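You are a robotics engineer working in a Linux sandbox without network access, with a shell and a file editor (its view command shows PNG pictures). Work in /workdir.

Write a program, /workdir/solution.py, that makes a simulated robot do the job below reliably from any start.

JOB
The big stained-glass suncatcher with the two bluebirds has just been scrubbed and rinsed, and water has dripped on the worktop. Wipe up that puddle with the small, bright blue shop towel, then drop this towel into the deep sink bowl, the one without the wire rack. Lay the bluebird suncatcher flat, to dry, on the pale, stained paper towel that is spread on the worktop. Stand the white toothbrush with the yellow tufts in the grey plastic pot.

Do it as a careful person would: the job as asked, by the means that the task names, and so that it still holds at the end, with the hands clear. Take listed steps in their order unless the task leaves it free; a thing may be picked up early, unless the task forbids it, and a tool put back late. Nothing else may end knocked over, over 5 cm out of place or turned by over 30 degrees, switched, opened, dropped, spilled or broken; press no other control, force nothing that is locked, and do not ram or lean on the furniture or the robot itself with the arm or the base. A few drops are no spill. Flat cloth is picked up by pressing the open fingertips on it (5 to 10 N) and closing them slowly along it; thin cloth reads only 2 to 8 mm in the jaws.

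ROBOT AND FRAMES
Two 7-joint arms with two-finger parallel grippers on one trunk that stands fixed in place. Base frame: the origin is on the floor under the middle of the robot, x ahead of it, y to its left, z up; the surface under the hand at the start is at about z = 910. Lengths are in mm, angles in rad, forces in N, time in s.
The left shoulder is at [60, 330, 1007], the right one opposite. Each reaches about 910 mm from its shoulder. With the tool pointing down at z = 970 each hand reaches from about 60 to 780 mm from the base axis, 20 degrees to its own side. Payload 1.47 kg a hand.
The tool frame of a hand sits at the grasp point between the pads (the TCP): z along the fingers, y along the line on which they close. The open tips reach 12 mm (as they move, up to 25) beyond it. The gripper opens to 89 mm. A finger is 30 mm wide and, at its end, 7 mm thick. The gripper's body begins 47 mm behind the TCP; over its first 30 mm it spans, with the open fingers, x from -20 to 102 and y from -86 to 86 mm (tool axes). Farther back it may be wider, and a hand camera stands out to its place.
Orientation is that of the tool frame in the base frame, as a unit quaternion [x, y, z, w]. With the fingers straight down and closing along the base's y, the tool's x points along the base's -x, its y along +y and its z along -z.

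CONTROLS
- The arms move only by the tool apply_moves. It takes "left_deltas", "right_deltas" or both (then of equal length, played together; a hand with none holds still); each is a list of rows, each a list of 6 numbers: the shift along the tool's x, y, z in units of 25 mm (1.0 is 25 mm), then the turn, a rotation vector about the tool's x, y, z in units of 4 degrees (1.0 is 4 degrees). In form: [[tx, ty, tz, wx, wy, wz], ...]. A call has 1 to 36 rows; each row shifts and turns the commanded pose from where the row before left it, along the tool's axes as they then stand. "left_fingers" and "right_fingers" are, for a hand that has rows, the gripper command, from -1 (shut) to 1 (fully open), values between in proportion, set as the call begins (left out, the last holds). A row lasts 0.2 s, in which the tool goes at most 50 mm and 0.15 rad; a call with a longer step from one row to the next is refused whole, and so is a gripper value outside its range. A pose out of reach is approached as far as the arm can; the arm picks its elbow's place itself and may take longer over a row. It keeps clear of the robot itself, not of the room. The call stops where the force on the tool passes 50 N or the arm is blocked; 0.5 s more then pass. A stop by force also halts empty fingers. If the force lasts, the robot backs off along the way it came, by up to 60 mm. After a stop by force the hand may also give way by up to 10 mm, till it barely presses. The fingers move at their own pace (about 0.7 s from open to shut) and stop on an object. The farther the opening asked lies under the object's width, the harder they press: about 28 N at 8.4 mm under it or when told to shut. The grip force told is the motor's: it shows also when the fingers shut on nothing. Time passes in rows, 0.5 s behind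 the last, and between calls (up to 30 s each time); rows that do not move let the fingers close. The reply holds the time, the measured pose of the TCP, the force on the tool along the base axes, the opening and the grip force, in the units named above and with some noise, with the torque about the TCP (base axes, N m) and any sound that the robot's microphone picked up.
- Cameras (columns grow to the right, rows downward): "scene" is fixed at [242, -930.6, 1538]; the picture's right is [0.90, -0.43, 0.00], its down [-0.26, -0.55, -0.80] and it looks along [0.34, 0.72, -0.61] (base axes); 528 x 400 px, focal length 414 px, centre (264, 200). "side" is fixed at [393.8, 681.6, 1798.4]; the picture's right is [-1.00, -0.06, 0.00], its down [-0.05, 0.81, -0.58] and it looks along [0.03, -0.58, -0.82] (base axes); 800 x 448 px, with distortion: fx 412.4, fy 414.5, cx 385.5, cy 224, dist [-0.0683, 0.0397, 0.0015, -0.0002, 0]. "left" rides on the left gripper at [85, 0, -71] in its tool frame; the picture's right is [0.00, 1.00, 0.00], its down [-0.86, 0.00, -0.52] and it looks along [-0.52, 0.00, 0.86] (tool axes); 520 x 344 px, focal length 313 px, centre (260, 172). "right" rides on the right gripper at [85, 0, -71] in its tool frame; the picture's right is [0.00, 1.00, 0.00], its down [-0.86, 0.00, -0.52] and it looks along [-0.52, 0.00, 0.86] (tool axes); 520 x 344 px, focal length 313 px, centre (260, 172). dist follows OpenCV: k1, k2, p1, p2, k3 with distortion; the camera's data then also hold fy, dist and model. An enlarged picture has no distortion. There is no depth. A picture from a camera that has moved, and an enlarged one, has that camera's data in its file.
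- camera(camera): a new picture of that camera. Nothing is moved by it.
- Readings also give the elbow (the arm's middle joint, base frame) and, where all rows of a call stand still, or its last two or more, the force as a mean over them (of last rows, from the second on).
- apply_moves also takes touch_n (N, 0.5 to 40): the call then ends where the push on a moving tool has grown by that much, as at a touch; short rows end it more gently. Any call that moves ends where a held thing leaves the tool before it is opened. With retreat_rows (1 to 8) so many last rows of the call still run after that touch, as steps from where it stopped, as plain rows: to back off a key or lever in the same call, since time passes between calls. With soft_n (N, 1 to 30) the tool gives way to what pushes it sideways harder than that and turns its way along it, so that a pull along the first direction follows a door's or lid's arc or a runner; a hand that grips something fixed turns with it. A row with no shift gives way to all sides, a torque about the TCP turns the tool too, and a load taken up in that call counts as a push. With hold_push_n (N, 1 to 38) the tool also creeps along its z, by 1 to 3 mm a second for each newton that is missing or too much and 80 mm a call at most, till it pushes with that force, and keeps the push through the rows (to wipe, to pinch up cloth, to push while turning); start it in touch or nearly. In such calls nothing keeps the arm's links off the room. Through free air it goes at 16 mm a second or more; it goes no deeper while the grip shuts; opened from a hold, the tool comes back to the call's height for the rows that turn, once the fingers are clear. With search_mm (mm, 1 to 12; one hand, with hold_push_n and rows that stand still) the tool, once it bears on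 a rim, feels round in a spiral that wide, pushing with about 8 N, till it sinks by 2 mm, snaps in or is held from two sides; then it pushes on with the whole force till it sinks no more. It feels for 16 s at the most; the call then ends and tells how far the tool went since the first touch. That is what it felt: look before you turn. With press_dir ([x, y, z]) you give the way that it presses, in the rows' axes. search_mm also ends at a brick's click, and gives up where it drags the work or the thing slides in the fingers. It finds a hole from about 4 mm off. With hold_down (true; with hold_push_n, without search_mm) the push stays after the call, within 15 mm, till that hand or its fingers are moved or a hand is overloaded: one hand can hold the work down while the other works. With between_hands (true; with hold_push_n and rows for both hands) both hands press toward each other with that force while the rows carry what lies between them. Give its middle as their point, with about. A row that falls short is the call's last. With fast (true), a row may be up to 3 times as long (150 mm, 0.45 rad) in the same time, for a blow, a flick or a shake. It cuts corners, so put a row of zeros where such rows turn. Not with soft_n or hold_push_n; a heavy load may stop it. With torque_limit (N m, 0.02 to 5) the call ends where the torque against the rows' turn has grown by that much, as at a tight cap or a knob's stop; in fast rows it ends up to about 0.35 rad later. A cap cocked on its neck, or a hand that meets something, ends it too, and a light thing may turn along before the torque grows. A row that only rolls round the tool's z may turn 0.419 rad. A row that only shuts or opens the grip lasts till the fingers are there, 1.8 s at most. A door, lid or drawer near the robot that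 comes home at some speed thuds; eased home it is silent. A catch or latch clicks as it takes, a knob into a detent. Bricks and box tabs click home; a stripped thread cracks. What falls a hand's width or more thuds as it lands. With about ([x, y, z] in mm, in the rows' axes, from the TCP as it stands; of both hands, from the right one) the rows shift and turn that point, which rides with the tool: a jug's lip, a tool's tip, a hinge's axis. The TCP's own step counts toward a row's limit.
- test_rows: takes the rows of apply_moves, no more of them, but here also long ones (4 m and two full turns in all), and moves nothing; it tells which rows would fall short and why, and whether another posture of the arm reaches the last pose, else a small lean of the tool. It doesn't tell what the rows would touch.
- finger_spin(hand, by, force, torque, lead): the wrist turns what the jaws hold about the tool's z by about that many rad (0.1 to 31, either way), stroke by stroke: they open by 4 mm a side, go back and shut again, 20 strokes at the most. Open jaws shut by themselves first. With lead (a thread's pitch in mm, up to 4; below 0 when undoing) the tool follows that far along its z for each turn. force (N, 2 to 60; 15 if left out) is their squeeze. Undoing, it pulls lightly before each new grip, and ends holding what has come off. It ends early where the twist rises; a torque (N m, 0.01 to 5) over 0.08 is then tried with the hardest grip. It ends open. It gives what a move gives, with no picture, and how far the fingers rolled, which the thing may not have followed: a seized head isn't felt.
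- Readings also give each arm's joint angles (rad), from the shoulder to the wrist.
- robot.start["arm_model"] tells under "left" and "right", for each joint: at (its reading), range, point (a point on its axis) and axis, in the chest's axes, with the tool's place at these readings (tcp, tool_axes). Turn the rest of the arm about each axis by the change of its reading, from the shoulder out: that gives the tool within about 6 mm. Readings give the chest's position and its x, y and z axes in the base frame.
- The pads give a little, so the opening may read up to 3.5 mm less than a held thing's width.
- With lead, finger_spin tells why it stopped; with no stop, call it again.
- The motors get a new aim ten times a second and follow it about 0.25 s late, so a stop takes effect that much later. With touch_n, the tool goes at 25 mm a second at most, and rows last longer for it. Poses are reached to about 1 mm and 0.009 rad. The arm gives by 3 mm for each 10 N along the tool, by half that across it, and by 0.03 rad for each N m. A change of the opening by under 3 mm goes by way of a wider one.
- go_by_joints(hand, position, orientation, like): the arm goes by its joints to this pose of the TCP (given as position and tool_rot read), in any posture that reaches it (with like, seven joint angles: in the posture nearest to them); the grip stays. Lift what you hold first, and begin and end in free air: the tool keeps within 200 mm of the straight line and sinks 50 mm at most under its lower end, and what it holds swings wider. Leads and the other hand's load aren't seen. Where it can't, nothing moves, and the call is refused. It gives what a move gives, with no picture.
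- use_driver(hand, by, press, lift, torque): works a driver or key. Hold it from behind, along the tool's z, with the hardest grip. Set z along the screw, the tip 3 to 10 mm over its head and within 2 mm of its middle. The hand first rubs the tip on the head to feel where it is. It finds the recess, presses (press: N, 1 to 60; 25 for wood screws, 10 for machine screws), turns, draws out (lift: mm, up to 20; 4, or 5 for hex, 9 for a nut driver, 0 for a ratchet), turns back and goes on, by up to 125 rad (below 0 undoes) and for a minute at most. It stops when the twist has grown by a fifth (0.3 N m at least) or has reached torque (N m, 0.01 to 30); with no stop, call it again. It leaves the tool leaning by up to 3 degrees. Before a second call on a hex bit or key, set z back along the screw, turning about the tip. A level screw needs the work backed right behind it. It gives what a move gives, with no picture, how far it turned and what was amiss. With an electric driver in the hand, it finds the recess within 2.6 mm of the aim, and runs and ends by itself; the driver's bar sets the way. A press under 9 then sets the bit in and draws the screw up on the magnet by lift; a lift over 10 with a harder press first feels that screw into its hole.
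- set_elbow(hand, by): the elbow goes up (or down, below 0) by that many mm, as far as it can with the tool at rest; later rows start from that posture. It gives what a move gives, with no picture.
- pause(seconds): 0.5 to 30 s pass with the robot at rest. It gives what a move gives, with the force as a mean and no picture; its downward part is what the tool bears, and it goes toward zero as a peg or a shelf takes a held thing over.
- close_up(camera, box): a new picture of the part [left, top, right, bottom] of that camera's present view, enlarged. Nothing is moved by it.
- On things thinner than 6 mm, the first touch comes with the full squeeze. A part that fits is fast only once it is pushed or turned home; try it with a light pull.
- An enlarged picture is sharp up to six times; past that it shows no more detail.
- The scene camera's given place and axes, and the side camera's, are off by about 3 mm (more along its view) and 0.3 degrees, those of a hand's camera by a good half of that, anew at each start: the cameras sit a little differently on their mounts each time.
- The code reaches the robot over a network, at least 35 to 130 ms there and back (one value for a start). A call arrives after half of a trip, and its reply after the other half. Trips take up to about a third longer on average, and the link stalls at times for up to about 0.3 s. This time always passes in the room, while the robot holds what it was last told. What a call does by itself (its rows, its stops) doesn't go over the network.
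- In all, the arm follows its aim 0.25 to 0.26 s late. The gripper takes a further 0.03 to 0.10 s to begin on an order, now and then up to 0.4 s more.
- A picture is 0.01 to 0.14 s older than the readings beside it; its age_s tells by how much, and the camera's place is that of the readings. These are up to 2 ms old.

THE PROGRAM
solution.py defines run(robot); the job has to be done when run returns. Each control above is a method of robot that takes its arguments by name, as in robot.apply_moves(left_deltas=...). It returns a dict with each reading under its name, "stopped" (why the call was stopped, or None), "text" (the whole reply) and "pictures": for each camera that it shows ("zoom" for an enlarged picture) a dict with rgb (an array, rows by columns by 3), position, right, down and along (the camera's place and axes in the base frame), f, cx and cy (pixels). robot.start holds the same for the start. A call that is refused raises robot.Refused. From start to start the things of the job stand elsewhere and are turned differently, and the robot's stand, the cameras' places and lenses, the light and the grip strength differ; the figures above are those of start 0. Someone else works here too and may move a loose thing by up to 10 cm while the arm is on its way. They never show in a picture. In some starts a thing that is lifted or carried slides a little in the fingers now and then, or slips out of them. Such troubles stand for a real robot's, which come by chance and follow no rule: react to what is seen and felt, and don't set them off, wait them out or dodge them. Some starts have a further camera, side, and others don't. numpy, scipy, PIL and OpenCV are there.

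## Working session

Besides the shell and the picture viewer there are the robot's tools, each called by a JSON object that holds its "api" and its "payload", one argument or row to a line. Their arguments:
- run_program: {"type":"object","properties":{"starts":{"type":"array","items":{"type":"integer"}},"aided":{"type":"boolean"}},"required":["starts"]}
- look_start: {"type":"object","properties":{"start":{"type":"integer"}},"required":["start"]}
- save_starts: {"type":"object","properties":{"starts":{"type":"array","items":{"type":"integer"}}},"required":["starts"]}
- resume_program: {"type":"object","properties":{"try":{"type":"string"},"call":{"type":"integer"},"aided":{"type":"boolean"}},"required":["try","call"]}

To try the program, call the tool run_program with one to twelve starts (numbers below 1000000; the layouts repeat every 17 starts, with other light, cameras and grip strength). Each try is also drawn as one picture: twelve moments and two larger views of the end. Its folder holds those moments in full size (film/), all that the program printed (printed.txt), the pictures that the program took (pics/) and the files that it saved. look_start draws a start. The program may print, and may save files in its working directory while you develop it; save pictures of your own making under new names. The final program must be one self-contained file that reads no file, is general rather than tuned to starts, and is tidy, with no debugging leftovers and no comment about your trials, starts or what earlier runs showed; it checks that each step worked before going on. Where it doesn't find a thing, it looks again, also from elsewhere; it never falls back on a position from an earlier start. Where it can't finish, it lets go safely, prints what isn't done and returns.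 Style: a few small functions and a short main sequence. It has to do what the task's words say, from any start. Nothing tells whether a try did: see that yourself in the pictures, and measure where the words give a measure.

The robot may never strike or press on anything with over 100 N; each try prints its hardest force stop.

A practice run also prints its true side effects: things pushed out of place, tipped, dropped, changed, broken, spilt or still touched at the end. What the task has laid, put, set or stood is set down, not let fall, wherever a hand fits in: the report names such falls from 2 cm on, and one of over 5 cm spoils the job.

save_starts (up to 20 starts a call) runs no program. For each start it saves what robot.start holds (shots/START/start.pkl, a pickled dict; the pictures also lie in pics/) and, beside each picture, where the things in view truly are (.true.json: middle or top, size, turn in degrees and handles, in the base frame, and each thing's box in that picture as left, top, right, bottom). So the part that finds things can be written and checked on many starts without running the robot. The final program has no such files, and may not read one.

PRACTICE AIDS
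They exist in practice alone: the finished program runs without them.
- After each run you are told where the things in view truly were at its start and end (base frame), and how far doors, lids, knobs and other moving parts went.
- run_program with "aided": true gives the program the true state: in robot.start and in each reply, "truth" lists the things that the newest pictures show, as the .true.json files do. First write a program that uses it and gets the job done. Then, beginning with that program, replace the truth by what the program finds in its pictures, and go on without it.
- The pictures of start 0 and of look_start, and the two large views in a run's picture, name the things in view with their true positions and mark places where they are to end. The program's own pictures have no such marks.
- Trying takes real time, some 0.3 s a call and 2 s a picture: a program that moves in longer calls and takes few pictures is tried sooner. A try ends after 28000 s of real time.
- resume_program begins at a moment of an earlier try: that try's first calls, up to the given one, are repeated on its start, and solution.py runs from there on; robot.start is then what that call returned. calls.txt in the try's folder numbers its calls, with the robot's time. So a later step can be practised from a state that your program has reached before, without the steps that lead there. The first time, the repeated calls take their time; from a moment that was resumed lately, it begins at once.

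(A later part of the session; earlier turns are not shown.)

{"api": "run_program", "payload": {
  "starts": [103,104,109,113,116,118]
}}

```text
start 103: the program ran to its end; ended at 395 s after 268 calls; force stops 0; side effects: none; picture: runs/012_start103/film.png
truly, at the start (base frame, mm): shop towel middle [911.0, -114.0, 919.0], its own corners [[841.0, -36.0, 916.0], [846.0, -198.0, 922.0], [984.0, -177.0, 937.0], [981.0, -40.0, 925.0]], 82% lying open; deep sink bowl top [575.0, -460.0, 692.0], turned -90.0 degrees; bluebird suncatcher middle [713.0, -332.0, 923.0], turned -88.0 degrees; stained paper towel middle [685.0, -5.0, 911.0], its own corners [[543.0, 105.0, 910.0], [549.0, -122.0, 911.0], [827.0, -115.0, 912.0], [821.0, 112.0, 911.0]], 100% lying open; yellow tufted toothbrush middle [396.0, 90.0, 916.0], turned -91.0 degrees; brush pot top [415.0, 426.0, 914.0], turned -62.0 degrees; brush pot middle [415.0, 426.0, 960.0], turned -62.0 degrees; towel unit drawer middle [514.0, -20.0, 788.0], slid to 0.0 (shut 0.0, open 475.0)
truly, at the end (base frame, mm): shop towel middle [425.0, -446.0, 707.0], its own corners [[379.0, -432.0, 702.0], [380.0, -501.0, 722.0], [491.0, -451.0, 731.0], [418.0, -433.0, 693.0]], 24% lying open; deep sink bowl top [575.0, -460.0, 692.0], turned -90.0 degrees; bluebird suncatcher middle [693.0, 3.0, 913.0], turned -29.0 degrees; stained paper towel middle [686.0, -5.0, 911.0], its own corners [[543.0, 106.0, 910.0], [549.0, -122.0, 911.0], [828.0, -115.0, 911.0], [822.0, 113.0, 911.0]], 100% lying open; yellow tufted toothbrush middle [433.0, 426.0, 982.0], turned 62.0 degrees; brush pot top [415.0, 426.0, 914.0], turned -62.0 degrees; brush pot middle [415.0, 426.0, 960.0], turned -62.0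 degrees; mixer tap spout middle [752.0, -525.0, 1188.0], turned to 0.0 degrees (shut 0.0, open 60.0); heart suncatcher middle [593.0, 420.0, 912.0], turned -82.0 degrees; leaf suncatcher middle [619.0, 534.0, 912.0], turned -96.0 degrees
truly, parts that move: towel unit drawer slides from 0 (shut) to 475 (open) mm: 0 at the start, 0 to 0 on the way, 0 at the end; mixer tap spout turns from 0 (shut) to 60 (open) degrees: 0 at the start, 0 to 0 on the way, 0 at the end; supply unit drawer slides from 0 (shut) to 475 (open) mm: 0 at the start, 0 to 0 on the way, 0 at the end; tap lever turns from 0 (shut) to 40 (open) degrees: 0 at the start, 0 to 0 on the way, 0 at the end; left sink unit door turns from 0 (shut) to 108 (open) degrees: 0 at the start, 0 to 0 on the way, 0 at the end
Done: wipe up the puddle and drop the towel in the sink
Done: lay the suncatcher on the paper towel
Done: stand the toothbrush in the pot

start 104: the program ran to its end; ended at 840 s after 668 calls; force stops 2, the hardest at 163 N; side effects: brush pot was pushed out of place; shop towel is still touched; picture: runs/012_start104/film.png
truly, at the start (base frame, mm): shop towel middle [861.0, -64.0, 919.0], its own corners [[791.0, 14.0, 916.0], [796.0, -148.0, 922.0], [934.0, -127.0, 937.0], [931.0, 10.0, 925.0]], 82% lying open; deep sink bowl top [525.0, -410.0, 692.0], turned -90.0 degrees; bluebird suncatcher middle [663.0, -282.0, 923.0], turned -88.0 degrees; stained paper towel middle [635.0, 45.0, 911.0], its own corners [[493.0, 155.0, 910.0], [499.0, -72.0, 911.0], [777.0, -65.0, 912.0], [771.0, 162.0, 911.0]], 100% lying open; yellow tufted toothbrush middle [346.0, 140.0, 916.0], turned -91.0 degrees; brush pot top [427.0, 193.0, 914.0], turned -179.0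 degrees; brush pot middle [427.0, 193.0, 960.0], turned -179.0 degrees
truly, at the end (base frame, mm): shop towel middle [373.0, 440.0, 1199.0], its own corners [[356.0, 440.0, 1240.0], [408.0, 443.0, 1157.0], [391.0, 418.0, 1152.0], [352.0, 438.0, 1205.0]], 9% lying open; deep sink bowl top [525.0, -410.0, 692.0], turned -90.0 degrees; bluebird suncatcher middle [632.0, 40.0, 913.0], turned 31.0 degrees; stained paper towel middle [634.0, 46.0, 910.0], its own corners [[492.0, 156.0, 910.0], [498.0, -72.0, 911.0], [777.0, -64.0, 911.0], [770.0, 163.0, 910.0]], 100% lying open; yellow tufted toothbrush middle [490.0, 111.0, 918.0], turned 66.0 degrees; brush pot top [476.0, 180.0, 914.0], turned -164.0 degrees; mixer tap spout middle [702.0, -475.0, 1188.0], turned to 0.0 degrees (shut 0.0, open 60.0); heart suncatcher middle [543.0, 470.0, 912.0], turned -82.0 degrees; brush pot middle [476.0, 180.0, 960.0], turned -164.0 degrees; leaf suncatcher middle [569.0, 584.0, 912.0], turned -96.0 degrees
truly, parts that move: mixer tap spout turns from 0 (shut) to 60 (open) degrees: 0 at the start, 0 to 0 on the way, 0 at the end; tap lever turns from 0 (shut) to 40 (open) degrees: 0 at the start, 0 to 0 on the way, 0 at the end; towel unit drawer slides from 0 (shut) to 475 (open) mm: 0 at the start, 0 to 0 on the way, 0 at the end; supply unit drawer slides from 0 (shut) to 475 (open) mm: 0 at the start, 0 to 0 on the way, 0 at the end
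Trying to wipe up the puddle and drop the towel in the sink: stopped in row 5 (right hand): the force on the tool passed its limit at 50 N (the readings are from after the stop); the commanded pose is now the measured one
Trying to wipe up the puddle and drop the towel in the sink: the fingers shut to 32.2 mm
Trying to wipe up the puddle and drop the towel in the sink: there is no way to reach it
Trying to wipe up the puddle and drop the towel in the sink: stopped in row 4 (left hand): the force on the tool passed its limit at 163 N (the readings are from after the stop); the commanded pose is now the measured one
Trying to wipe up the puddle and drop the towel in the sink: there is no way to reach it
Trying to wipe up the puddle and drop the towel in the sink: the towel is not to be seen
Not done: wipe up the puddle and drop the towel in the sink
Done: lay the suncatcher on the paper towel
Trying to stand the toothbrush in the pot: the toothbrush is not to be seen
Trying to stand the toothbrush in the pot: the toothbrush is not to be seen
Trying to stand the toothbrush in the pot: the toothbrush is not to be seen
Trying to stand the toothbrush in the pot: the toothbrush is not to be seen
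Trying to stand the toothbrush in the pot: there is no way to reach it
Trying to stand the toothbrush in the pot: there is no way to reach it
Not done: stand the toothbrush in the pot

start 109: the program ran to its end; ended at 589 s after 454 calls; force stops 0; side effects: none; picture: runs/012_start109/film.png
truly, at the start (base frame, mm): shop towel middle [861.0, -14.0, 919.0], its own corners [[791.0, 64.0, 916.0], [796.0, -98.0, 922.0], [934.0, -77.0, 937.0], [931.0, 60.0, 925.0]], 82% lying open; deep sink bowl top [525.0, -360.0, 692.0], turned -90.0 degrees; bluebird suncatcher middle [663.0, -232.0, 923.0], turned -88.0 degrees; stained paper towel middle [635.0, 95.0, 911.0], its own corners [[493.0, 205.0, 910.0], [499.0, -22.0, 911.0], [777.0, -15.0, 912.0], [771.0, 212.0, 911.0]], 100% lying open; yellow tufted toothbrush middle [346.0, 190.0, 916.0], turned -91.0 degrees; brush pot top [253.0, 407.0, 914.0], turned -87.0 degrees; brush pot middle [253.0, 407.0, 960.0], turned -87.0 degrees; towel unit drawer middle [464.0, 80.0, 788.0], slid to 0.0 (shut 0.0, open 475.0)
truly, at the end (base frame, mm): shop towel middle [384.0, -354.0, 703.0], its own corners [[345.0, -310.0, 695.0], [341.0, -392.0, 729.0], [425.0, -423.0, 696.0], [386.0, -337.0, 693.0]], 33% lying open; deep sink bowl top [525.0, -360.0, 692.0], turned -90.0 degrees; bluebird suncatcher middle [638.0, 108.0, 913.0], turned 1.0 degrees; stained paper towel middle [637.0, 95.0, 910.0], its own corners [[494.0, 205.0, 910.0], [501.0, -23.0, 910.0], [779.0, -15.0, 910.0], [772.0, 213.0, 910.0]], 100% lying open; yellow tufted toothbrush middle [270.0, 399.0, 982.0], turned 75.0 degrees; brush pot top [253.0, 407.0, 914.0], turned -87.0 degrees; brush pot middle [253.0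, 407.0, 960.0], turned -87.0 degrees; mixer tap spout middle [702.0, -425.0, 1188.0], turned to 0.0 degrees (shut 0.0, open 60.0); heart suncatcher middle [543.0, 520.0, 912.0], turned -82.0 degrees; leaf suncatcher middle [569.0, 634.0, 912.0], turned -96.0 degrees
truly, parts that move: towel unit drawer slides from 0 (shut) to 475 (open) mm: 0 at the start, 0 to 0 on the way, 0 at the end; mixer tap spout turns from 0 (shut) to 60 (open) degrees: 0 at the start, 0 to 0 on the way, 0 at the end; tap lever turns from 0 (shut) to 40 (open) degrees: 0 at the start, 0 to 0 on the way, 0 at the end; supply unit drawer slides from 0 (shut) to 475 (open) mm: 0 at the start, 0 to 0 on the way, 0 at the end; left sink unit door turns from 0 (shut) to 108 (open) degrees: 0 at the start, 0 to 0 on the way, 0 at the end
Done: wipe up the puddle and drop the towel in the sink
Done: lay the suncatcher on the paper towel
Trying to stand the toothbrush in the pot: the toothbrush is not to be seen
Trying to stand the toothbrush in the pot: the toothbrush is not to be seen
Trying to stand the toothbrush in the pot: the toothbrush is not to be seen
Trying to stand the toothbrush in the pot: the toothbrush is not to be seen
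Trying to stand the toothbrush in the pot: the toothbrush is not to be seen
Not done: stand the toothbrush in the pot

start 113: the program ran to its end; ended at 581 s after 434 calls; force stops 0; side effects: none; picture: runs/012_start113/film.png
truly, at the start (base frame, mm): shop towel middle [911.0, -64.0, 919.0], its own corners [[841.0, 14.0, 916.0], [846.0, -148.0, 922.0], [984.0, -127.0, 937.0], [981.0, 10.0, 925.0]], 82% lying open; deep sink bowl top [575.0, -410.0, 692.0], turned -90.0 degrees; bluebird suncatcher middle [713.0, -282.0, 923.0], turned -88.0 degrees; stained paper towel middle [685.0, 45.0, 911.0], its own corners [[543.0, 155.0, 910.0], [549.0, -72.0, 911.0], [827.0, -65.0, 912.0], [821.0, 162.0, 911.0]], 100% lying open; yellow tufted toothbrush middle [396.0, 140.0, 916.0], turned -91.0 degrees; brush pot top [681.0, 262.0, 914.0], turned -109.0 degrees; brush pot middle [681.0, 262.0, 960.0], turned -109.0 degrees
truly, at the end (base frame, mm): shop towel middle [420.0, -399.0, 710.0], its own corners [[386.0, -366.0, 703.0], [383.0, -411.0, 758.0], [457.0, -467.0, 729.0], [421.0, -395.0, 697.0]], 24% lying open; deep sink bowl top [575.0, -410.0, 692.0], turned -90.0 degrees; bluebird suncatcher middle [691.0, 53.0, 913.0], turned -17.0 degrees; stained paper towel middle [685.0, 45.0, 910.0], its own corners [[543.0, 155.0, 910.0], [549.0, -73.0, 911.0], [828.0, -65.0, 911.0], [821.0, 163.0, 911.0]], 100% lying open; yellow tufted toothbrush middle [698.0, 253.0, 982.0], turned 51.0 degrees; brush pot top [681.0, 262.0, 914.0], turned -109.0 degrees; mixer tap spout middle [752.0, -475.0, 1188.0], turned to 0.0 degrees (shut 0.0, open 60.0); heart suncatcher middle [593.0, 470.0, 912.0], turned -82.0 degrees; leaf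 suncatcher middle [619.0, 584.0, 912.0], turned -96.0 degrees
truly, parts that move: mixer tap spout turns from 0 (shut) to 60 (open) degrees: 0 at the start, 0 to 0 on the way, 0 at the end; towel unit drawer slides from 0 (shut) to 475 (open) mm: 0 at the start, 0 to 0 on the way, 0 at the end; tap lever turns from 0 (shut) to 40 (open) degrees: 0 at the start, 0 to 0 on the way, 0 at the end
Done: wipe up the puddle and drop the towel in the sink
Trying to lay the suncatcher on the paper towel: the thing slipped out of the fingers
Done: lay the suncatcher on the paper towel
Trying to stand the toothbrush in the pot: there is no way to reach it
Trying to stand the toothbrush in the pot: there is no way to reach it
Trying to stand the toothbrush in the pot: there is no way to reach it
Trying to stand the toothbrush in the pot: there is no way to reach it
Trying to stand the toothbrush in the pot: there is no way to reach it
Not done: stand the toothbrush in the pot

start 116: the program ran to its end; ended at 356 s after 244 calls; force stops 0; side effects: none; picture: runs/012_start116/film.png
truly, at the start (base frame, mm): shop towel middle [911.0, 86.0, 919.0], its own corners [[841.0, 164.0, 916.0], [846.0, 2.0, 922.0], [984.0, 23.0, 937.0], [981.0, 160.0, 925.0]], 82% lying open; deep sink bowl top [575.0, -260.0, 692.0], turned -90.0 degrees; bluebird suncatcher middle [713.0, -132.0, 923.0], turned -88.0 degrees; stained paper towel middle [685.0, 195.0, 911.0], its own corners [[543.0, 305.0, 910.0], [549.0, 78.0, 911.0], [827.0, 85.0, 912.0], [821.0, 312.0, 911.0]], 100% lying open; yellow tufted toothbrush middle [396.0, 290.0, 916.0], turned -91.0 degrees; brush pot top [496.0, 418.0, 914.0], turned 100.0 degrees; brush pot middle [496.0,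 418.0, 960.0], turned 100.0 degrees; mixer tap spout middle [752.0, -325.0, 1188.0], turned to 0.0 degrees (shut 0.0, open 60.0)
truly, at the end (base frame, mm): shop towel middle [439.0, -220.0, 706.0], its own corners [[447.0, -157.0, 698.0], [385.0, -210.0, 730.0], [475.0, -237.0, 694.0], [445.0, -214.0, 693.0]], 23% lying open; deep sink bowl top [575.0, -260.0, 692.0], turned -90.0 degrees; bluebird suncatcher middle [692.0, 204.0, 913.0], turned -14.0 degrees; stained paper towel middle [685.0, 194.0, 910.0], its own corners [[541.0, 302.0, 910.0], [550.0, 75.0, 911.0], [828.0, 85.0, 910.0], [820.0, 313.0, 911.0]], 100% lying open; yellow tufted toothbrush middle [515.0, 417.0, 982.0], turned 97.0 degrees; brush pot top [496.0, 418.0, 914.0], turned 100.0 degrees; brush pot middle [496.0, 418.0, 960.0], turned 100.0 degrees; bottle cap middle [536.0, -658.0, 939.0], turned -152.0 degrees; mixer tap spout middle [752.0, -325.0, 1188.0], turned to 0.0 degrees (shut 0.0, open 60.0); heart suncatcher middle [593.0, 620.0, 912.0], turned -82.0 degrees
truly, parts that move: mixer tap spout turns from 0 (shut) to 60 (open) degrees: 0 at the start, 0 to 0 on the way, 0 at the end; towel unit drawer slides from 0 (shut) to 475 (open) mm: 0 at the start, 0 to 0 on the way, 0 at the end; supply unit drawer slides from 0 (shut) to 475 (open) mm: 0 at the start, 0 to 0 on the way, 0 at the end; tap lever turns from 0 (shut) to 40 (open) degrees: 0 at the start, 0 to 0 on the way, 0 at the end; left sink unit door turns from 0 (shut) to 108 (open) degrees: 0 at the start, 0 to 0 on the way, 0 at the end
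Done: wipe up the puddle and drop the towel in the sink
Done: lay the suncatcher on the paper towel
Done: stand the toothbrush in the pot

start 118: the program ran to its end; ended at 414 s after 268 calls; force stops 0; side effects: none; picture: runs/012_start118/film.png
truly, at the start (base frame, mm): shop towel middle [911.0, -314.0, 919.0], its own corners [[841.0, -236.0, 916.0], [846.0, -398.0, 922.0], [984.0, -376.0, 937.0], [981.0, -240.0, 925.0]], 82% lying open; deep sink bowl top [575.0, -659.0, 692.0], turned -90.0 degrees; bluebird suncatcher middle [713.0, -532.0, 923.0], turned -88.0 degrees; stained paper towel middle [685.0, -205.0, 911.0], its own corners [[543.0, -95.0, 910.0], [549.0, -322.0, 911.0], [827.0, -315.0, 912.0], [821.0, -88.0, 911.0]], 100% lying open; yellow tufted toothbrush middle [396.0, -110.0, 916.0], turned -91.0 degrees; brush pot top [461.0, 125.0, 914.0], turned 64.0 degrees; brush pot middle [461.0, 125.0, 960.0], turned 64.0 degrees; towel unit drawer middle [514.0, -220.0, 788.0], slid to 0.0 (shut 0.0, open 475.0)
truly, at the end (base frame, mm): shop towel middle [421.0, -686.0, 705.0], its own corners [[384.0, -643.0, 697.0], [375.0, -737.0, 716.0], [491.0, -719.0, 719.0], [434.0, -672.0, 699.0]], 28% lying open; deep sink bowl top [575.0, -659.0, 692.0], turned -90.0 degrees; bluebird suncatcher middle [698.0, -191.0, 913.0], turned -14.0 degrees; stained paper towel middle [694.0, -201.0, 910.0], its own corners [[549.0, -94.0, 910.0], [561.0, -322.0, 911.0], [839.0, -308.0, 911.0], [827.0, -80.0, 911.0]], 100% lying open; yellow tufted toothbrush middle [476.0, 136.0, 982.0], turned 131.0 degrees; brush pot top [461.0, 125.0, 914.0], turned 64.0 degrees; leaf suncatcher middle [619.0, 335.0, 912.0], turned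 -96.0 degrees; brush pot middle [461.0, 125.0, 960.0], turned 64.0 degrees
truly, parts that move: towel unit drawer slides from 0 (shut) to 475 (open) mm: 0 at the start, 0 to 0 on the way, 0 at the end; mixer tap spout turns from 0 (shut) to 60 (open) degrees: 0 at the start, 0 to 0 on the way, 0 at the end; supply unit drawer slides from 0 (shut) to 475 (open) mm: 0 at the start, 0 to 0 on the way, 0 at the end; tap lever turns from 0 (shut) to 40 (open) degrees: 0 at the start, 0 to 0 on the way, 0 at the end; left sink unit door turns from 0 (shut) to 108 (open) degrees: 0 at the start, 0 to 0 on the way, 0 at the end
Done: wipe up the puddle and drop the towel in the sink
Done: lay the suncatcher on the paper towel
Done: stand the toothbrush in the pot
```

```bash
cd /workdir && cut -c1-330 runs/012_start104/log.txt | grep -v "^test" | sed -n 17,130p | sed -e 's/ el \[[^]]*\]//' -e 's/q \[[^]]*\]//' | cut -c1-200
```

```text
SCENE {'sink': array([[ 266., -918.],        [ 266., -208.],        [ 840., -208.],        [ 840., -918.]]), 'pot': array([ 426.,  192., 1010.]), 'brush': Lying(point=array([349.2 ,  60.12, 910.  ]), 
go left 44.4 [ 324.48  114.6  1109.31] [-1.28 -0.3  -0.71] [ 0.24 -0.75 -0.62] F [1.2, -0.8, -0.7] w 89.0  
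go left 47.1 [ 252.72   48.56 1109.31] [-0.92 -0.06 -0.01] [ 0.73 -0.3  -0.61] F [0.7, 0.0, -0.3] w 89.0  
go left 49.1 [ 322.74   44.48 1112.6 ] [-1.04 -0.08  0.2 ] [ 0.4  -0.43 -0.81] F [0.4, -0.7, 0.3] w 89.0  
WATER (array([329.41, -35.37]), array([393.41,  32.63]), 3136)
go left 52.1 [ 360.  450. 1250.] [-0.6  1.7  2.2] [ 0.51 -0.   -0.86] F [-0.3, 0.1, 0.0] w 89.0  
go right 56.1 [ 791.04  -90.66 1039.32] [-1.24 -0.84 -3.32] [ 0.7   0.23 -0.67] F [0.3, 0.1, -0.2] w 88.9  
CLOSE the towel (array([862.14, -64.18]), 21565.404009328595, np.False_)
go right 57.6 [827.97 -75.5  980.  ] [-2.77 -2.6  -1.8 ] [ 0.64  0.21 -0.74] F [0.1, 0.3, 0.7] w 70.0  
go right 61.2 [827.97 -75.5  915.  ] [-0.67 -0.1  19.9 ] [ 0.64  0.21 -0.74] F [0.0, -0.4, 0.3] w 70.0  stopped in row 15 (right hand): the force on the tool changed by as much as was asked; the comma
go right 62.8 [827.3 -75.6 934.9] [ 0.5 -0.7  2.4] [ 0.64  0.21 -0.74] F [-0.9, -0.4, 6.2] w 55.3  
go right 64.3 [827.8 -76.3 937.3] [-0.4  2.1  1.5] [ 0.64  0.22 -0.74] F [-1.2, -0.1, 7.2] w 39.5  
go right 65.9 [827.4 -74.2 938.8] [-0.5 -0.1  0.7] [ 0.64  0.22 -0.74] F [-0.4, 0.9, 6.0] w 23.9  
go right 67.4 [826.9 -74.3 939.5] [ 0.5  0.  -0.1] [ 0.64  0.21 -0.74] F [-0.2, 1.5, 6.8] w 9.8  
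go right 73.4 [827.4 -74.3 939.4] [ 0.1 -1.2  0. ] [ 0.65  0.21 -0.73] F [0.2, -0.1, 6.6] w 2.5  
go right 75.5 [ 780.04  -91.23 1019.4 ] [-0.84 -0.47 -9.2 ] [ 0.63  0.21 -0.74] F [-0.4, -0.1, -0.3] w 2.4  
go right 80.3 [ 307.41  -29.37 1050.  ] [ 0.39 -0.73 -1.1 ] [ 0.42  0.   -0.91] F [-0.3, -0.5, 0.9] w 2.4  
go right 82.3 [307.41 -29.37 955.  ] [ 0.29 -0.33  0.4 ] [ 0.42  0.   -0.91] F [-0.4, -0.8, 0.0] w 2.4  
go right 84.0 [307.41 -29.37 920.  ] [ 0.19  0.67 20.1 ] [ 0.42  0.   -0.91] F [0.8, 0.2, 1.5] w 2.4  stopped in row 6 (right hand): the force on the tool changed by as much as was asked; the commande
go right 85.0 [307.6 -28.7 940.1] [ 0.1 -0.2 -0.3] [ 0.42  0.   -0.91] F [-0.1, -1.2, 5.7] w 2.4  
go right 87.8 [405.41 -29.37 939.8 ] [-0.71  1.07  0.  ] [ 0.42  0.   -0.91] F [-2.7, 0.0, 5.9] w 2.4  
go right 88.7 [404.7 -28.3 979.8] [ 0.6 -0.9 -3.1] [ 0.42  0.   -0.91] F [-0.1, -1.3, 0.2] w 2.4  
go right 90.8 [307.41 -10.7  955.  ] [ 1.69 -1.   -2.6 ] [ 0.42 -0.   -0.91] F [-0.6, 0.1, -0.4] w 2.4  
go right 92.5 [307.41 -10.7  920.  ] [ 2.29 -0.5  20.  ] [ 0.42  0.   -0.91] F [-1.0, 0.2, 0.6] w 2.4  stopped in row 5 (right hand): the force on the tool changed by as much as was asked; the command
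go right 93.4 [309.7 -11.2 940. ] [-0.9  0.2 -0.1] [ 0.42  0.   -0.91] F [-0.3, -1.8, 6.0] w 2.4  
go right 96.2 [405.41 -10.7  939.9 ] [-0.81  0.9  -0.3 ] [ 0.42  0.   -0.91] F [-2.2, -0.6, 5.1] w 2.4  
go right 97.1 [404.6  -9.8 979.6] [ 0.9 -2.5 -2.8] [ 0.42  0.   -0.91] F [-0.3, 0.0, -0.6] w 2.4  
go right 99.3 [307.41   7.96 955.  ] [ 1.09 -1.36 -3.6 ] [ 0.42 -0.   -0.91] F [0.0, -0.4, -1.1] w 2.4  
go right 100.9 [307.41   7.96 920.  ] [ 1.29 -1.96 19.9 ] [ 0.42  0.   -0.91] F [-0.4, -0.3, 1.5] w 2.4  stopped in row 5 (right hand): the force on the tool changed by as much as was asked; the comma
go right 101.9 [308.7   6.  939.9] [ 0.1  0.4 -0.3] [ 0.42 -0.   -0.91] F [-1.2, -1.3, 6.6] w 2.4  
go right 104.6 [405.41   7.96 939.6 ] [ 0.29  1.74 -0.1 ] [ 0.42  0.   -0.91] F [-1.6, 0.0, 5.1] w 2.4  
go right 105.6 [405.7   9.7 979.5] [ 0.4 -1.3 -3.6] [ 0.42  0.   -0.91] F [0.1, -0.8, 0.3] w 2.4  
go right 107.7 [307.41  26.63 955.  ] [-0.31 -0.93 -3.3 ] [ 0.42 -0.   -0.91] F [-0.1, -0.4, 0.1] w 2.4  
go right 109.4 [307.41  26.63 920.  ] [ 0.29 -0.93 19.8 ] [ 0.42 -0.   -0.91] F [0.0, 1.4, 1.5] w 2.4  stopped in row 5 (right hand): the force on the tool changed by as much as was asked; the command
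go right 110.3 [307.7  25.7 939.8] [ 0.1  0.3 -0.2] [ 0.42 -0.   -0.91] F [-1.0, -1.2, 6.0] w 2.4  
go right 113.0 [405.41  26.63 939.6 ] [-2.01  1.77  0.  ] [ 0.42  0.   -0.91] F [-2.7, 0.9, 5.7] w 2.4  
go right 114.0 [403.4  28.4 979.6] [ 1.2 -2.  -4.5] [ 0.42 -0.   -0.91] F [0.9, 1.4, 0.6] w 2.4  
go right 116.4 [307.41 -29.37 955.  ] [ 1.99 -0.93 -3.1 ] [ 0.42 -0.   -0.91] F [-0.1, -0.1, -0.1] w 2.4  
go right 118.0 [307.41 -29.37 920.  ] [ 1.29  0.07 19.8 ] [ 0.42 -0.   -0.91] F [0.0, 0.0, 0.4] w 2.4  stopped in row 5 (right hand): the force on the tool changed by as much as was asked; the command
go right 119.0 [308.7 -29.3 939.8] [ 0.1 -0.2 -0.2] [ 0.42  0.   -0.91] F [-0.6, -0.3, 4.7] w 2.4  
go right 122.2 [428.41 -29.37 939.6 ] [-1.51 -0.13  0.  ] [ 0.42  0.   -0.91] F [-2.1, 0.7, 5.3] w 2.4  
go right 123.1 [426.9 -29.5 979.6] [-0.1 -0.1 -2.7] [ 0.42  0.   -0.91] F [-0.1, 0.0, 0.4] w 2.4  
go right 125.7 [307.41 -10.7  955.  ] [ 0.89 -0.2  -1.6 ] [ 0.42 -0.   -0.91] F [-0.4, -0.9, 0.7] w 2.4  
go right 127.3 [307.41 -10.7  920.  ] [ 0.99  0.5  20.  ] [ 0.42 -0.   -0.91] F [-0.1, -0.4, 1.3] w 2.4  stopped in row 6 (right hand): the force on the tool changed by as much as was asked; the comma
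go right 128.3 [308.4 -10.2 940. ] [ 0.1  0.  -0.2] [ 0.42  0.   -0.91] F [-1.2, -1.5, 6.2] w 2.4  
go right 131.4 [428.41 -10.7  939.8 ] [-0.21  0.7  -0.3 ] [ 0.42  0.   -0.91] F [-2.1, 1.2, 6.1] w 2.4  
go right 132.4 [428.2 -10.  979.5] [ 0.7 -0.6 -1.7] [ 0.42  0.   -0.91] F [0.3, -0.9, 0.1] w 2.4  
go right 134.9 [307.41   7.96 955.  ] [ 0.99 -1.06 -1.9 ] [ 0.42  0.   -0.91] F [-0.5, 0.1, -0.4] w 2.4  
go right 136.6 [307.41   7.96 920.  ] [ 1.49 -0.16 19.9 ] [ 0.42  0.   -0.91] F [0.5, -0.3, 1.2] w 2.4  stopped in row 5 (right hand): the force on the tool changed by as much as was asked; the comman
go right 137.5 [308.9   7.8 939.9] [ 0.2  0.4 -0.2] [ 0.43  0.   -0.9 ] F [-1.6, -1.4, 5.7] w 2.4  
go right 140.7 [428.41   7.96 939.7 ] [-1.21  0.84  0.  ] [ 0.42  0.01 -0.91] F [-2.4, 0.1, 5.1] w 2.4  
go right 141.6 [427.2   8.8 979.7] [ 2.  -1.9 -2.7] [ 0.42  0.   -0.91] F [0.0, -0.4, -0.4] w 2.4  
go right 144.2 [307.41  26.63 955.  ] [ 0.59 -2.13 -3.  ] [ 0.42  0.   -0.91] F [0.9, -0.8, -0.8] w 2.4  
go right 145.8 [307.41  26.63 920.  ] [ 0.69 -1.03 19.9 ] [ 0.42  0.   -0.91] F [-0.5, -0.9, 0.3] w 2.4  stopped in row 6 (right hand): the force on the tool changed by as much as was asked; the comma
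go right 146.8 [308.1  25.6 939.9] [ 0.   0.3 -0.2] [ 0.43  0.   -0.9 ] F [-0.5, -0.8, 5.9] w 2.4  
go right 150.2 [428.41  26.63 939.7 ] [-1.11  1.67  0.1 ] [ 0.42  0.   -0.91] F [-3.0, 0.7, 5.4] w 2.4  
go right 151.1 [427.3  28.3 979.8] [ 0.4 -2.2 -1.8] [ 0.42  0.   -0.91] F [0.3, -0.1, 0.4] w 2.4  
go right 154.3 [ 364.14 -228.37 1100.  ] [ 0.86 -1.93 -2.7 ] [ 0.42  0.   -0.91] F [0.7, 0.0, -1.0] w 2.4  
go left 157.5 [ 328.86  111.49 1109.31] [-1.06  2.01  0.99] [ 0.24 -0.75 -0.61] F [-0.7, 0.8, -0.1] w 89.0  
go left 160.1 [ 257.31   45.22 1109.31] [-1.21  2.18  0.59] [ 0.73 -0.3  -0.62] F [-0.3, 0.4, -0.2] w 89.0  
go left 162.2 [ 327.34   41.36 1112.6 ] [-1.64  2.64  2.2 ] [ 0.4  -0.43 -0.81] F [-0.3, 0.7, -0.1] w 89.0  
WATER (array([344.14,  93.63]), array([358.14, 105.63]), 224)
go left 165.4 [ 360.  450. 1250.] [0.3 1.8 1.5] [ 0.51 -0.   -0.86] F [0.2, 0.6, -0.9] w 89.0  
go right 168.8 [ 336.43   72.29 1050.  ] [ 1.47 -2.39 -3.  ] [ 0.24  0.35 -0.91] F [0.2, -0.2, -1.1] w 2.4  
go right 170.7 [336.43  72.29 955.  ] [ 0.87 -1.39 -2.2 ] [ 0.23  0.35 -0.91] F [0.5, -0.3, 0.5] w 2.4  
go right 171.8 [336.43  72.29 920.  ] [ 1.07 -1.09 31.6 ] [ 0.23  0.35 -0.91] F [-0.6, -0.3, 1.0] w 2.4  stopped in row 3 (right hand): the force on the tool changed by as much as was asked; the comma
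go right 172.7 [337.5  71.2 951.6] [ 0.3  0.1 -0.4] [ 0.24  0.35 -0.91] F [-0.5, 0.9, 5.0] w 2.4  
go right 174.1 [365.48 115.16 951.2 ] [-13.48 -22.46  -0.4 ] [ 0.24  0.35 -0.91] F [-0.5, 0.0, 1.7] w 2.4  stopped in row 5 (right hand): the force on the tool passed its limit at 50 N (the readings a
go right 175.1 [352.   92.7 920. ] [ 0.1  0.3 30.8] [ 0.24  0.35 -0.91] F [-0.3, -0.5, 1.4] w 2.4  stopped in row 2 (right hand): the force on the tool changed by as much as was asked; the commanded p
go right 176.7 [352.1  93.  950.8] [ 0.2 -0.2  0.8] [ 0.24  0.35 -0.91] F [-0.9, 0.0, 3.1] w 27.6  
go right 178.6 [ 352.1   93.  1110. ] [-1.4  0.6 -0.6] [ 0.24  0.35 -0.91] F [-0.6, -0.2, -0.6] w 27.6  
go right 182.2 [ 360. -450. 1250.] [0.6 1.9 1.3] [ 0.24  0.35 -0.91] F [0.0, -0.4, -0.4] w 89.0  
go left 184.6 [ 360.  450. 1250.] [0.3 1.3 1.4] [ 0.51 -0.   -0.86] F [-0.1, -0.4, 0.2] w 89.0  
go right 187.0 [ 293.71 -430.   1285.36] [-0.61  1.7  -0.16] [ 0.52  0.   -0.86] F [0.0, 0.7, 0.3] w 89.0  
go right 189.5 [ 293.71 -150.   1285.36] [ 1.69  0.5  -1.56] [ 0.52  0.   -0.86] F [-0.2, -0.4, -0.2] w 89.0  
go right 191.5 [ 424.34  -50.   1280.36] [-0.14 -1.6  -0.46] [ 0.67 -0.   -0.74] F [0.4, 0.7, 0.2] w 89.0  
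go right 193.2 [ 479.41 -150.   1279.65] [-1.41  0.   -0.65] [ 0.82  0.   -0.58] F [-0.6, 0.4, 0.2] w 89.0  
go right 195.2 [ 424.34 -320.   1280.36] [-0.84  0.3   0.64] [ 0.67  0.   -0.74] F [0.4, -0.3, 0.1] w 89.0  
go right 197.0 [ 479.41 -450.   1279.65] [ 0.09 -0.2  -0.95] [ 0.82  0.   -0.57] F [-0.5, -0.2, -0.2] w 89.0  
go right 198.6 [ 360. -450. 1250.] [0.8 0.4 0.7] [ 0.52  0.   -0.86] F [0.3, 0.0, 0.6] w 89.0  
go left 199.9 [ 293.71  430.   1285.36] [-0.31 -0.2  -2.96] [ 0.51 -0.   -0.86] F [-0.1, 0.5, -0.1] w 89.0  
go left 202.3 [ 293.71  150.   1285.36] [-3.41 -0.3  -0.16] [ 0.51 -0.   -0.86] F [-0.9, -0.2, 0.4] w 89.0  
go left 204.4 [ 424.34   50.   1280.36] [-0.84 -0.3  -0.26] [ 0.67 -0.   -0.74] F [0.1, 0.4, 0.2] w 89.0  
go left 206.0 [ 479.41  150.   1279.65] [ 0.19  0.1  -1.55] [ 0.82 -0.   -0.57] F [0.7, 0.1, -0.6] w 89.0  
go left 208.0 [ 424.34  320.   1280.36] [-0.24 -0.5  -0.96] [ 0.67  0.   -0.74] F [-0.3, 0.5, -0.1] w 89.0  
go left 209.8 [ 479.41  450.   1279.65] [-0.21  1.3  -1.45] [ 0.82 -0.   -0.58] F [-0.7, 0.3, 0.4] w 89.0  
go left 211.5 [ 360.  450. 1250.] [ 0.3  0.9 -0.9] [ 0.52 -0.   -0.86] F [-0.8, -0.2, -0.3] w 89.0  
SCENE {'sink': array([[ 266., -916.],        [ 266., -208.],        [ 838., -208.],        [ 838., -916.]]), 'pot': array([ 426.,  192., 1010.]), 'brush': None, 'suncatcher': Lying(point=array([ 594.9
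go right 218.2 [ 337.75   27.61 1039.32] [-0.25 -1.51  0.48] [ 0.45  0.59 -0.67] F [-0.6, 0.3, -0.1] w 89.0  
CLOSE the towel (array([384.74,  88.82]), 8088.973828216229, np.True_)
go right 219.8 [382.29  85.66 980.  ] [ 0.41 -1.46 -0.2 ] [ 0.41  0.53 -0.74] F [-0.6, 0.5, 1.0] w 70.2  
go right 223.3 [382.29  85.66 915.  ] [-0.49 -0.46 19.5 ] [ 0.41  0.53 -0.74] F [-0.9, 0.6, 1.0] w 70.2  stopped in row 15 (right hand): the force on the tool changed by as much as was asked; the comm
go right 224.9 [381.8  85.2 934.5] [ 1.8 -1.4  2.1] [ 0.42  0.53 -0.74] F [0.9, -0.5, 7.7] w 55.3  
go right 226.4 [383.6  83.8 936.6] [-0.3  0.9  1.7] [ 0.42  0.53 -0.74] F [1.7, 0.2, 6.7] w 39.4  
go right 228.1 [383.3  84.7 938.3] [ 0.2 -0.5  0.5] [ 0.42  0.53 -0.74] F [0.6, -1.5, 5.7] w 32.2  
go right 229.2 [383.5  84.2 938.8] [-0.1  0.1 -0.1] [ 0.42  0.53 -0.74] F [1.8, -1.6, 7.1] w 32.2  
go right 230.4 [383.4  84.3 938.7] [-0.3  0.1  0. ] [ 0.42  0.53 -0.74] F [2.5, 0.0, 6.0] w 32.2  
go right 232.6 [383.1  84.4 938.7] [ 0.1 -0.1  0.3] [ 0.42  0.53 -0.74] F [0.5, -0.4, 0.5] w 57.4  
go right 234.5 [ 383.1   84.4 1110. ] [-1.6 -0.2 -3.8] [ 0.41  0.53 -0.74] F [-0.1, -0.3, 0.3] w 57.4  
go right 237.9 [ 360. -450. 1250.] [-2.8  0.5 -4.9] [ 0.41  0.53 -0.74] F [0.0, 0.5, -0.4] w 88.9  
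go left 240.4 [ 360.  450. 1250.] [ 0.5  0.6 -1. ] [ 0.51 -0.   -0.86] F [0.4, 0.0, -0.2] w 89.0  
go right 242.9 [ 276.21 -460.31 1285.36] [ 0.29  0.71 -0.26] [ 0.52  0.   -0.86] F [0.2, 0.0, -0.2] w 88.9  
go right 245.3 [ 276.21 -180.31 1285.36] [ 0.19  1.31 -1.16] [ 0.52  0.   -0.86] F [-0.1, 0.2, 0.3] w 88.9  
go right 247.3 [ 406.84  -80.31 1280.36] [ 1.46 -1.59 -0.26] [ 0.67  0.   -0.74] F [0.3, -0.2, 0.4] w 88.9  
go right 249.0 [ 461.91 -180.31 1279.65] [-1.11 -1.19  0.45] [ 0.82 -0.   -0.57] F [-0.2, -0.5, -0.7] w 88.9  
go right 251.0 [ 406.84 -350.31 1280.36] [-0.24 -0.69  0.74] [ 0.67 -0.   -0.74] F [-0.8, 0.0, -0.3] w 88.9  
go right 252.8 [ 461.91 -480.31 1279.65] [ 0.59 -0.39  0.55] [ 0.82 -0.   -0.57] F [-0.6, 1.0, 0.5] w 88.9  
go right 254.4 [ 360. -450. 1250.] [0.4 1.1 0. ] [ 0.51  0.   -0.86] F [-0.7, -0.2, -1.2] w 88.9  
go left 256.0 [ 276.21  399.69 1285.36] [-1.51 -0.39  0.94] [ 0.51 -0.   -0.86] F [0.3, -0.7, -0.3] w 89.0  
go left 258.4 [ 276.21  119.69 1285.36] [-0.51 -0.99  0.54] [ 0.51 -0.   -0.86] F [-0.6, -0.1, 0.0] w 89.0  
go left 260.4 [ 406.84   19.69 1280.36] [ 0.26  0.31 -0.16] [ 0.67 -0.   -0.75] F [0.0, 0.0, 0.4] w 89.0  
go left 262.0 [ 461.91  119.69 1279.65] [-1.11  1.11  0.15] [ 0.82  0.   -0.57] F [0.4, 0.1, 0.8] w 89.0  
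go left 264.0 [ 406.84  289.69 1280.36] [ 1.56  1.81 -0.76] [ 0.67  0.   -0.74] F [0.5, -0.6, 0.5] w 89.0  
go left 265.8 [ 461.91  419.69 1279.65] [-1.31  3.01  0.25] [ 0.82 -0.   -0.57] F [0.0, -0.5, -0.3] w 89.0  
```

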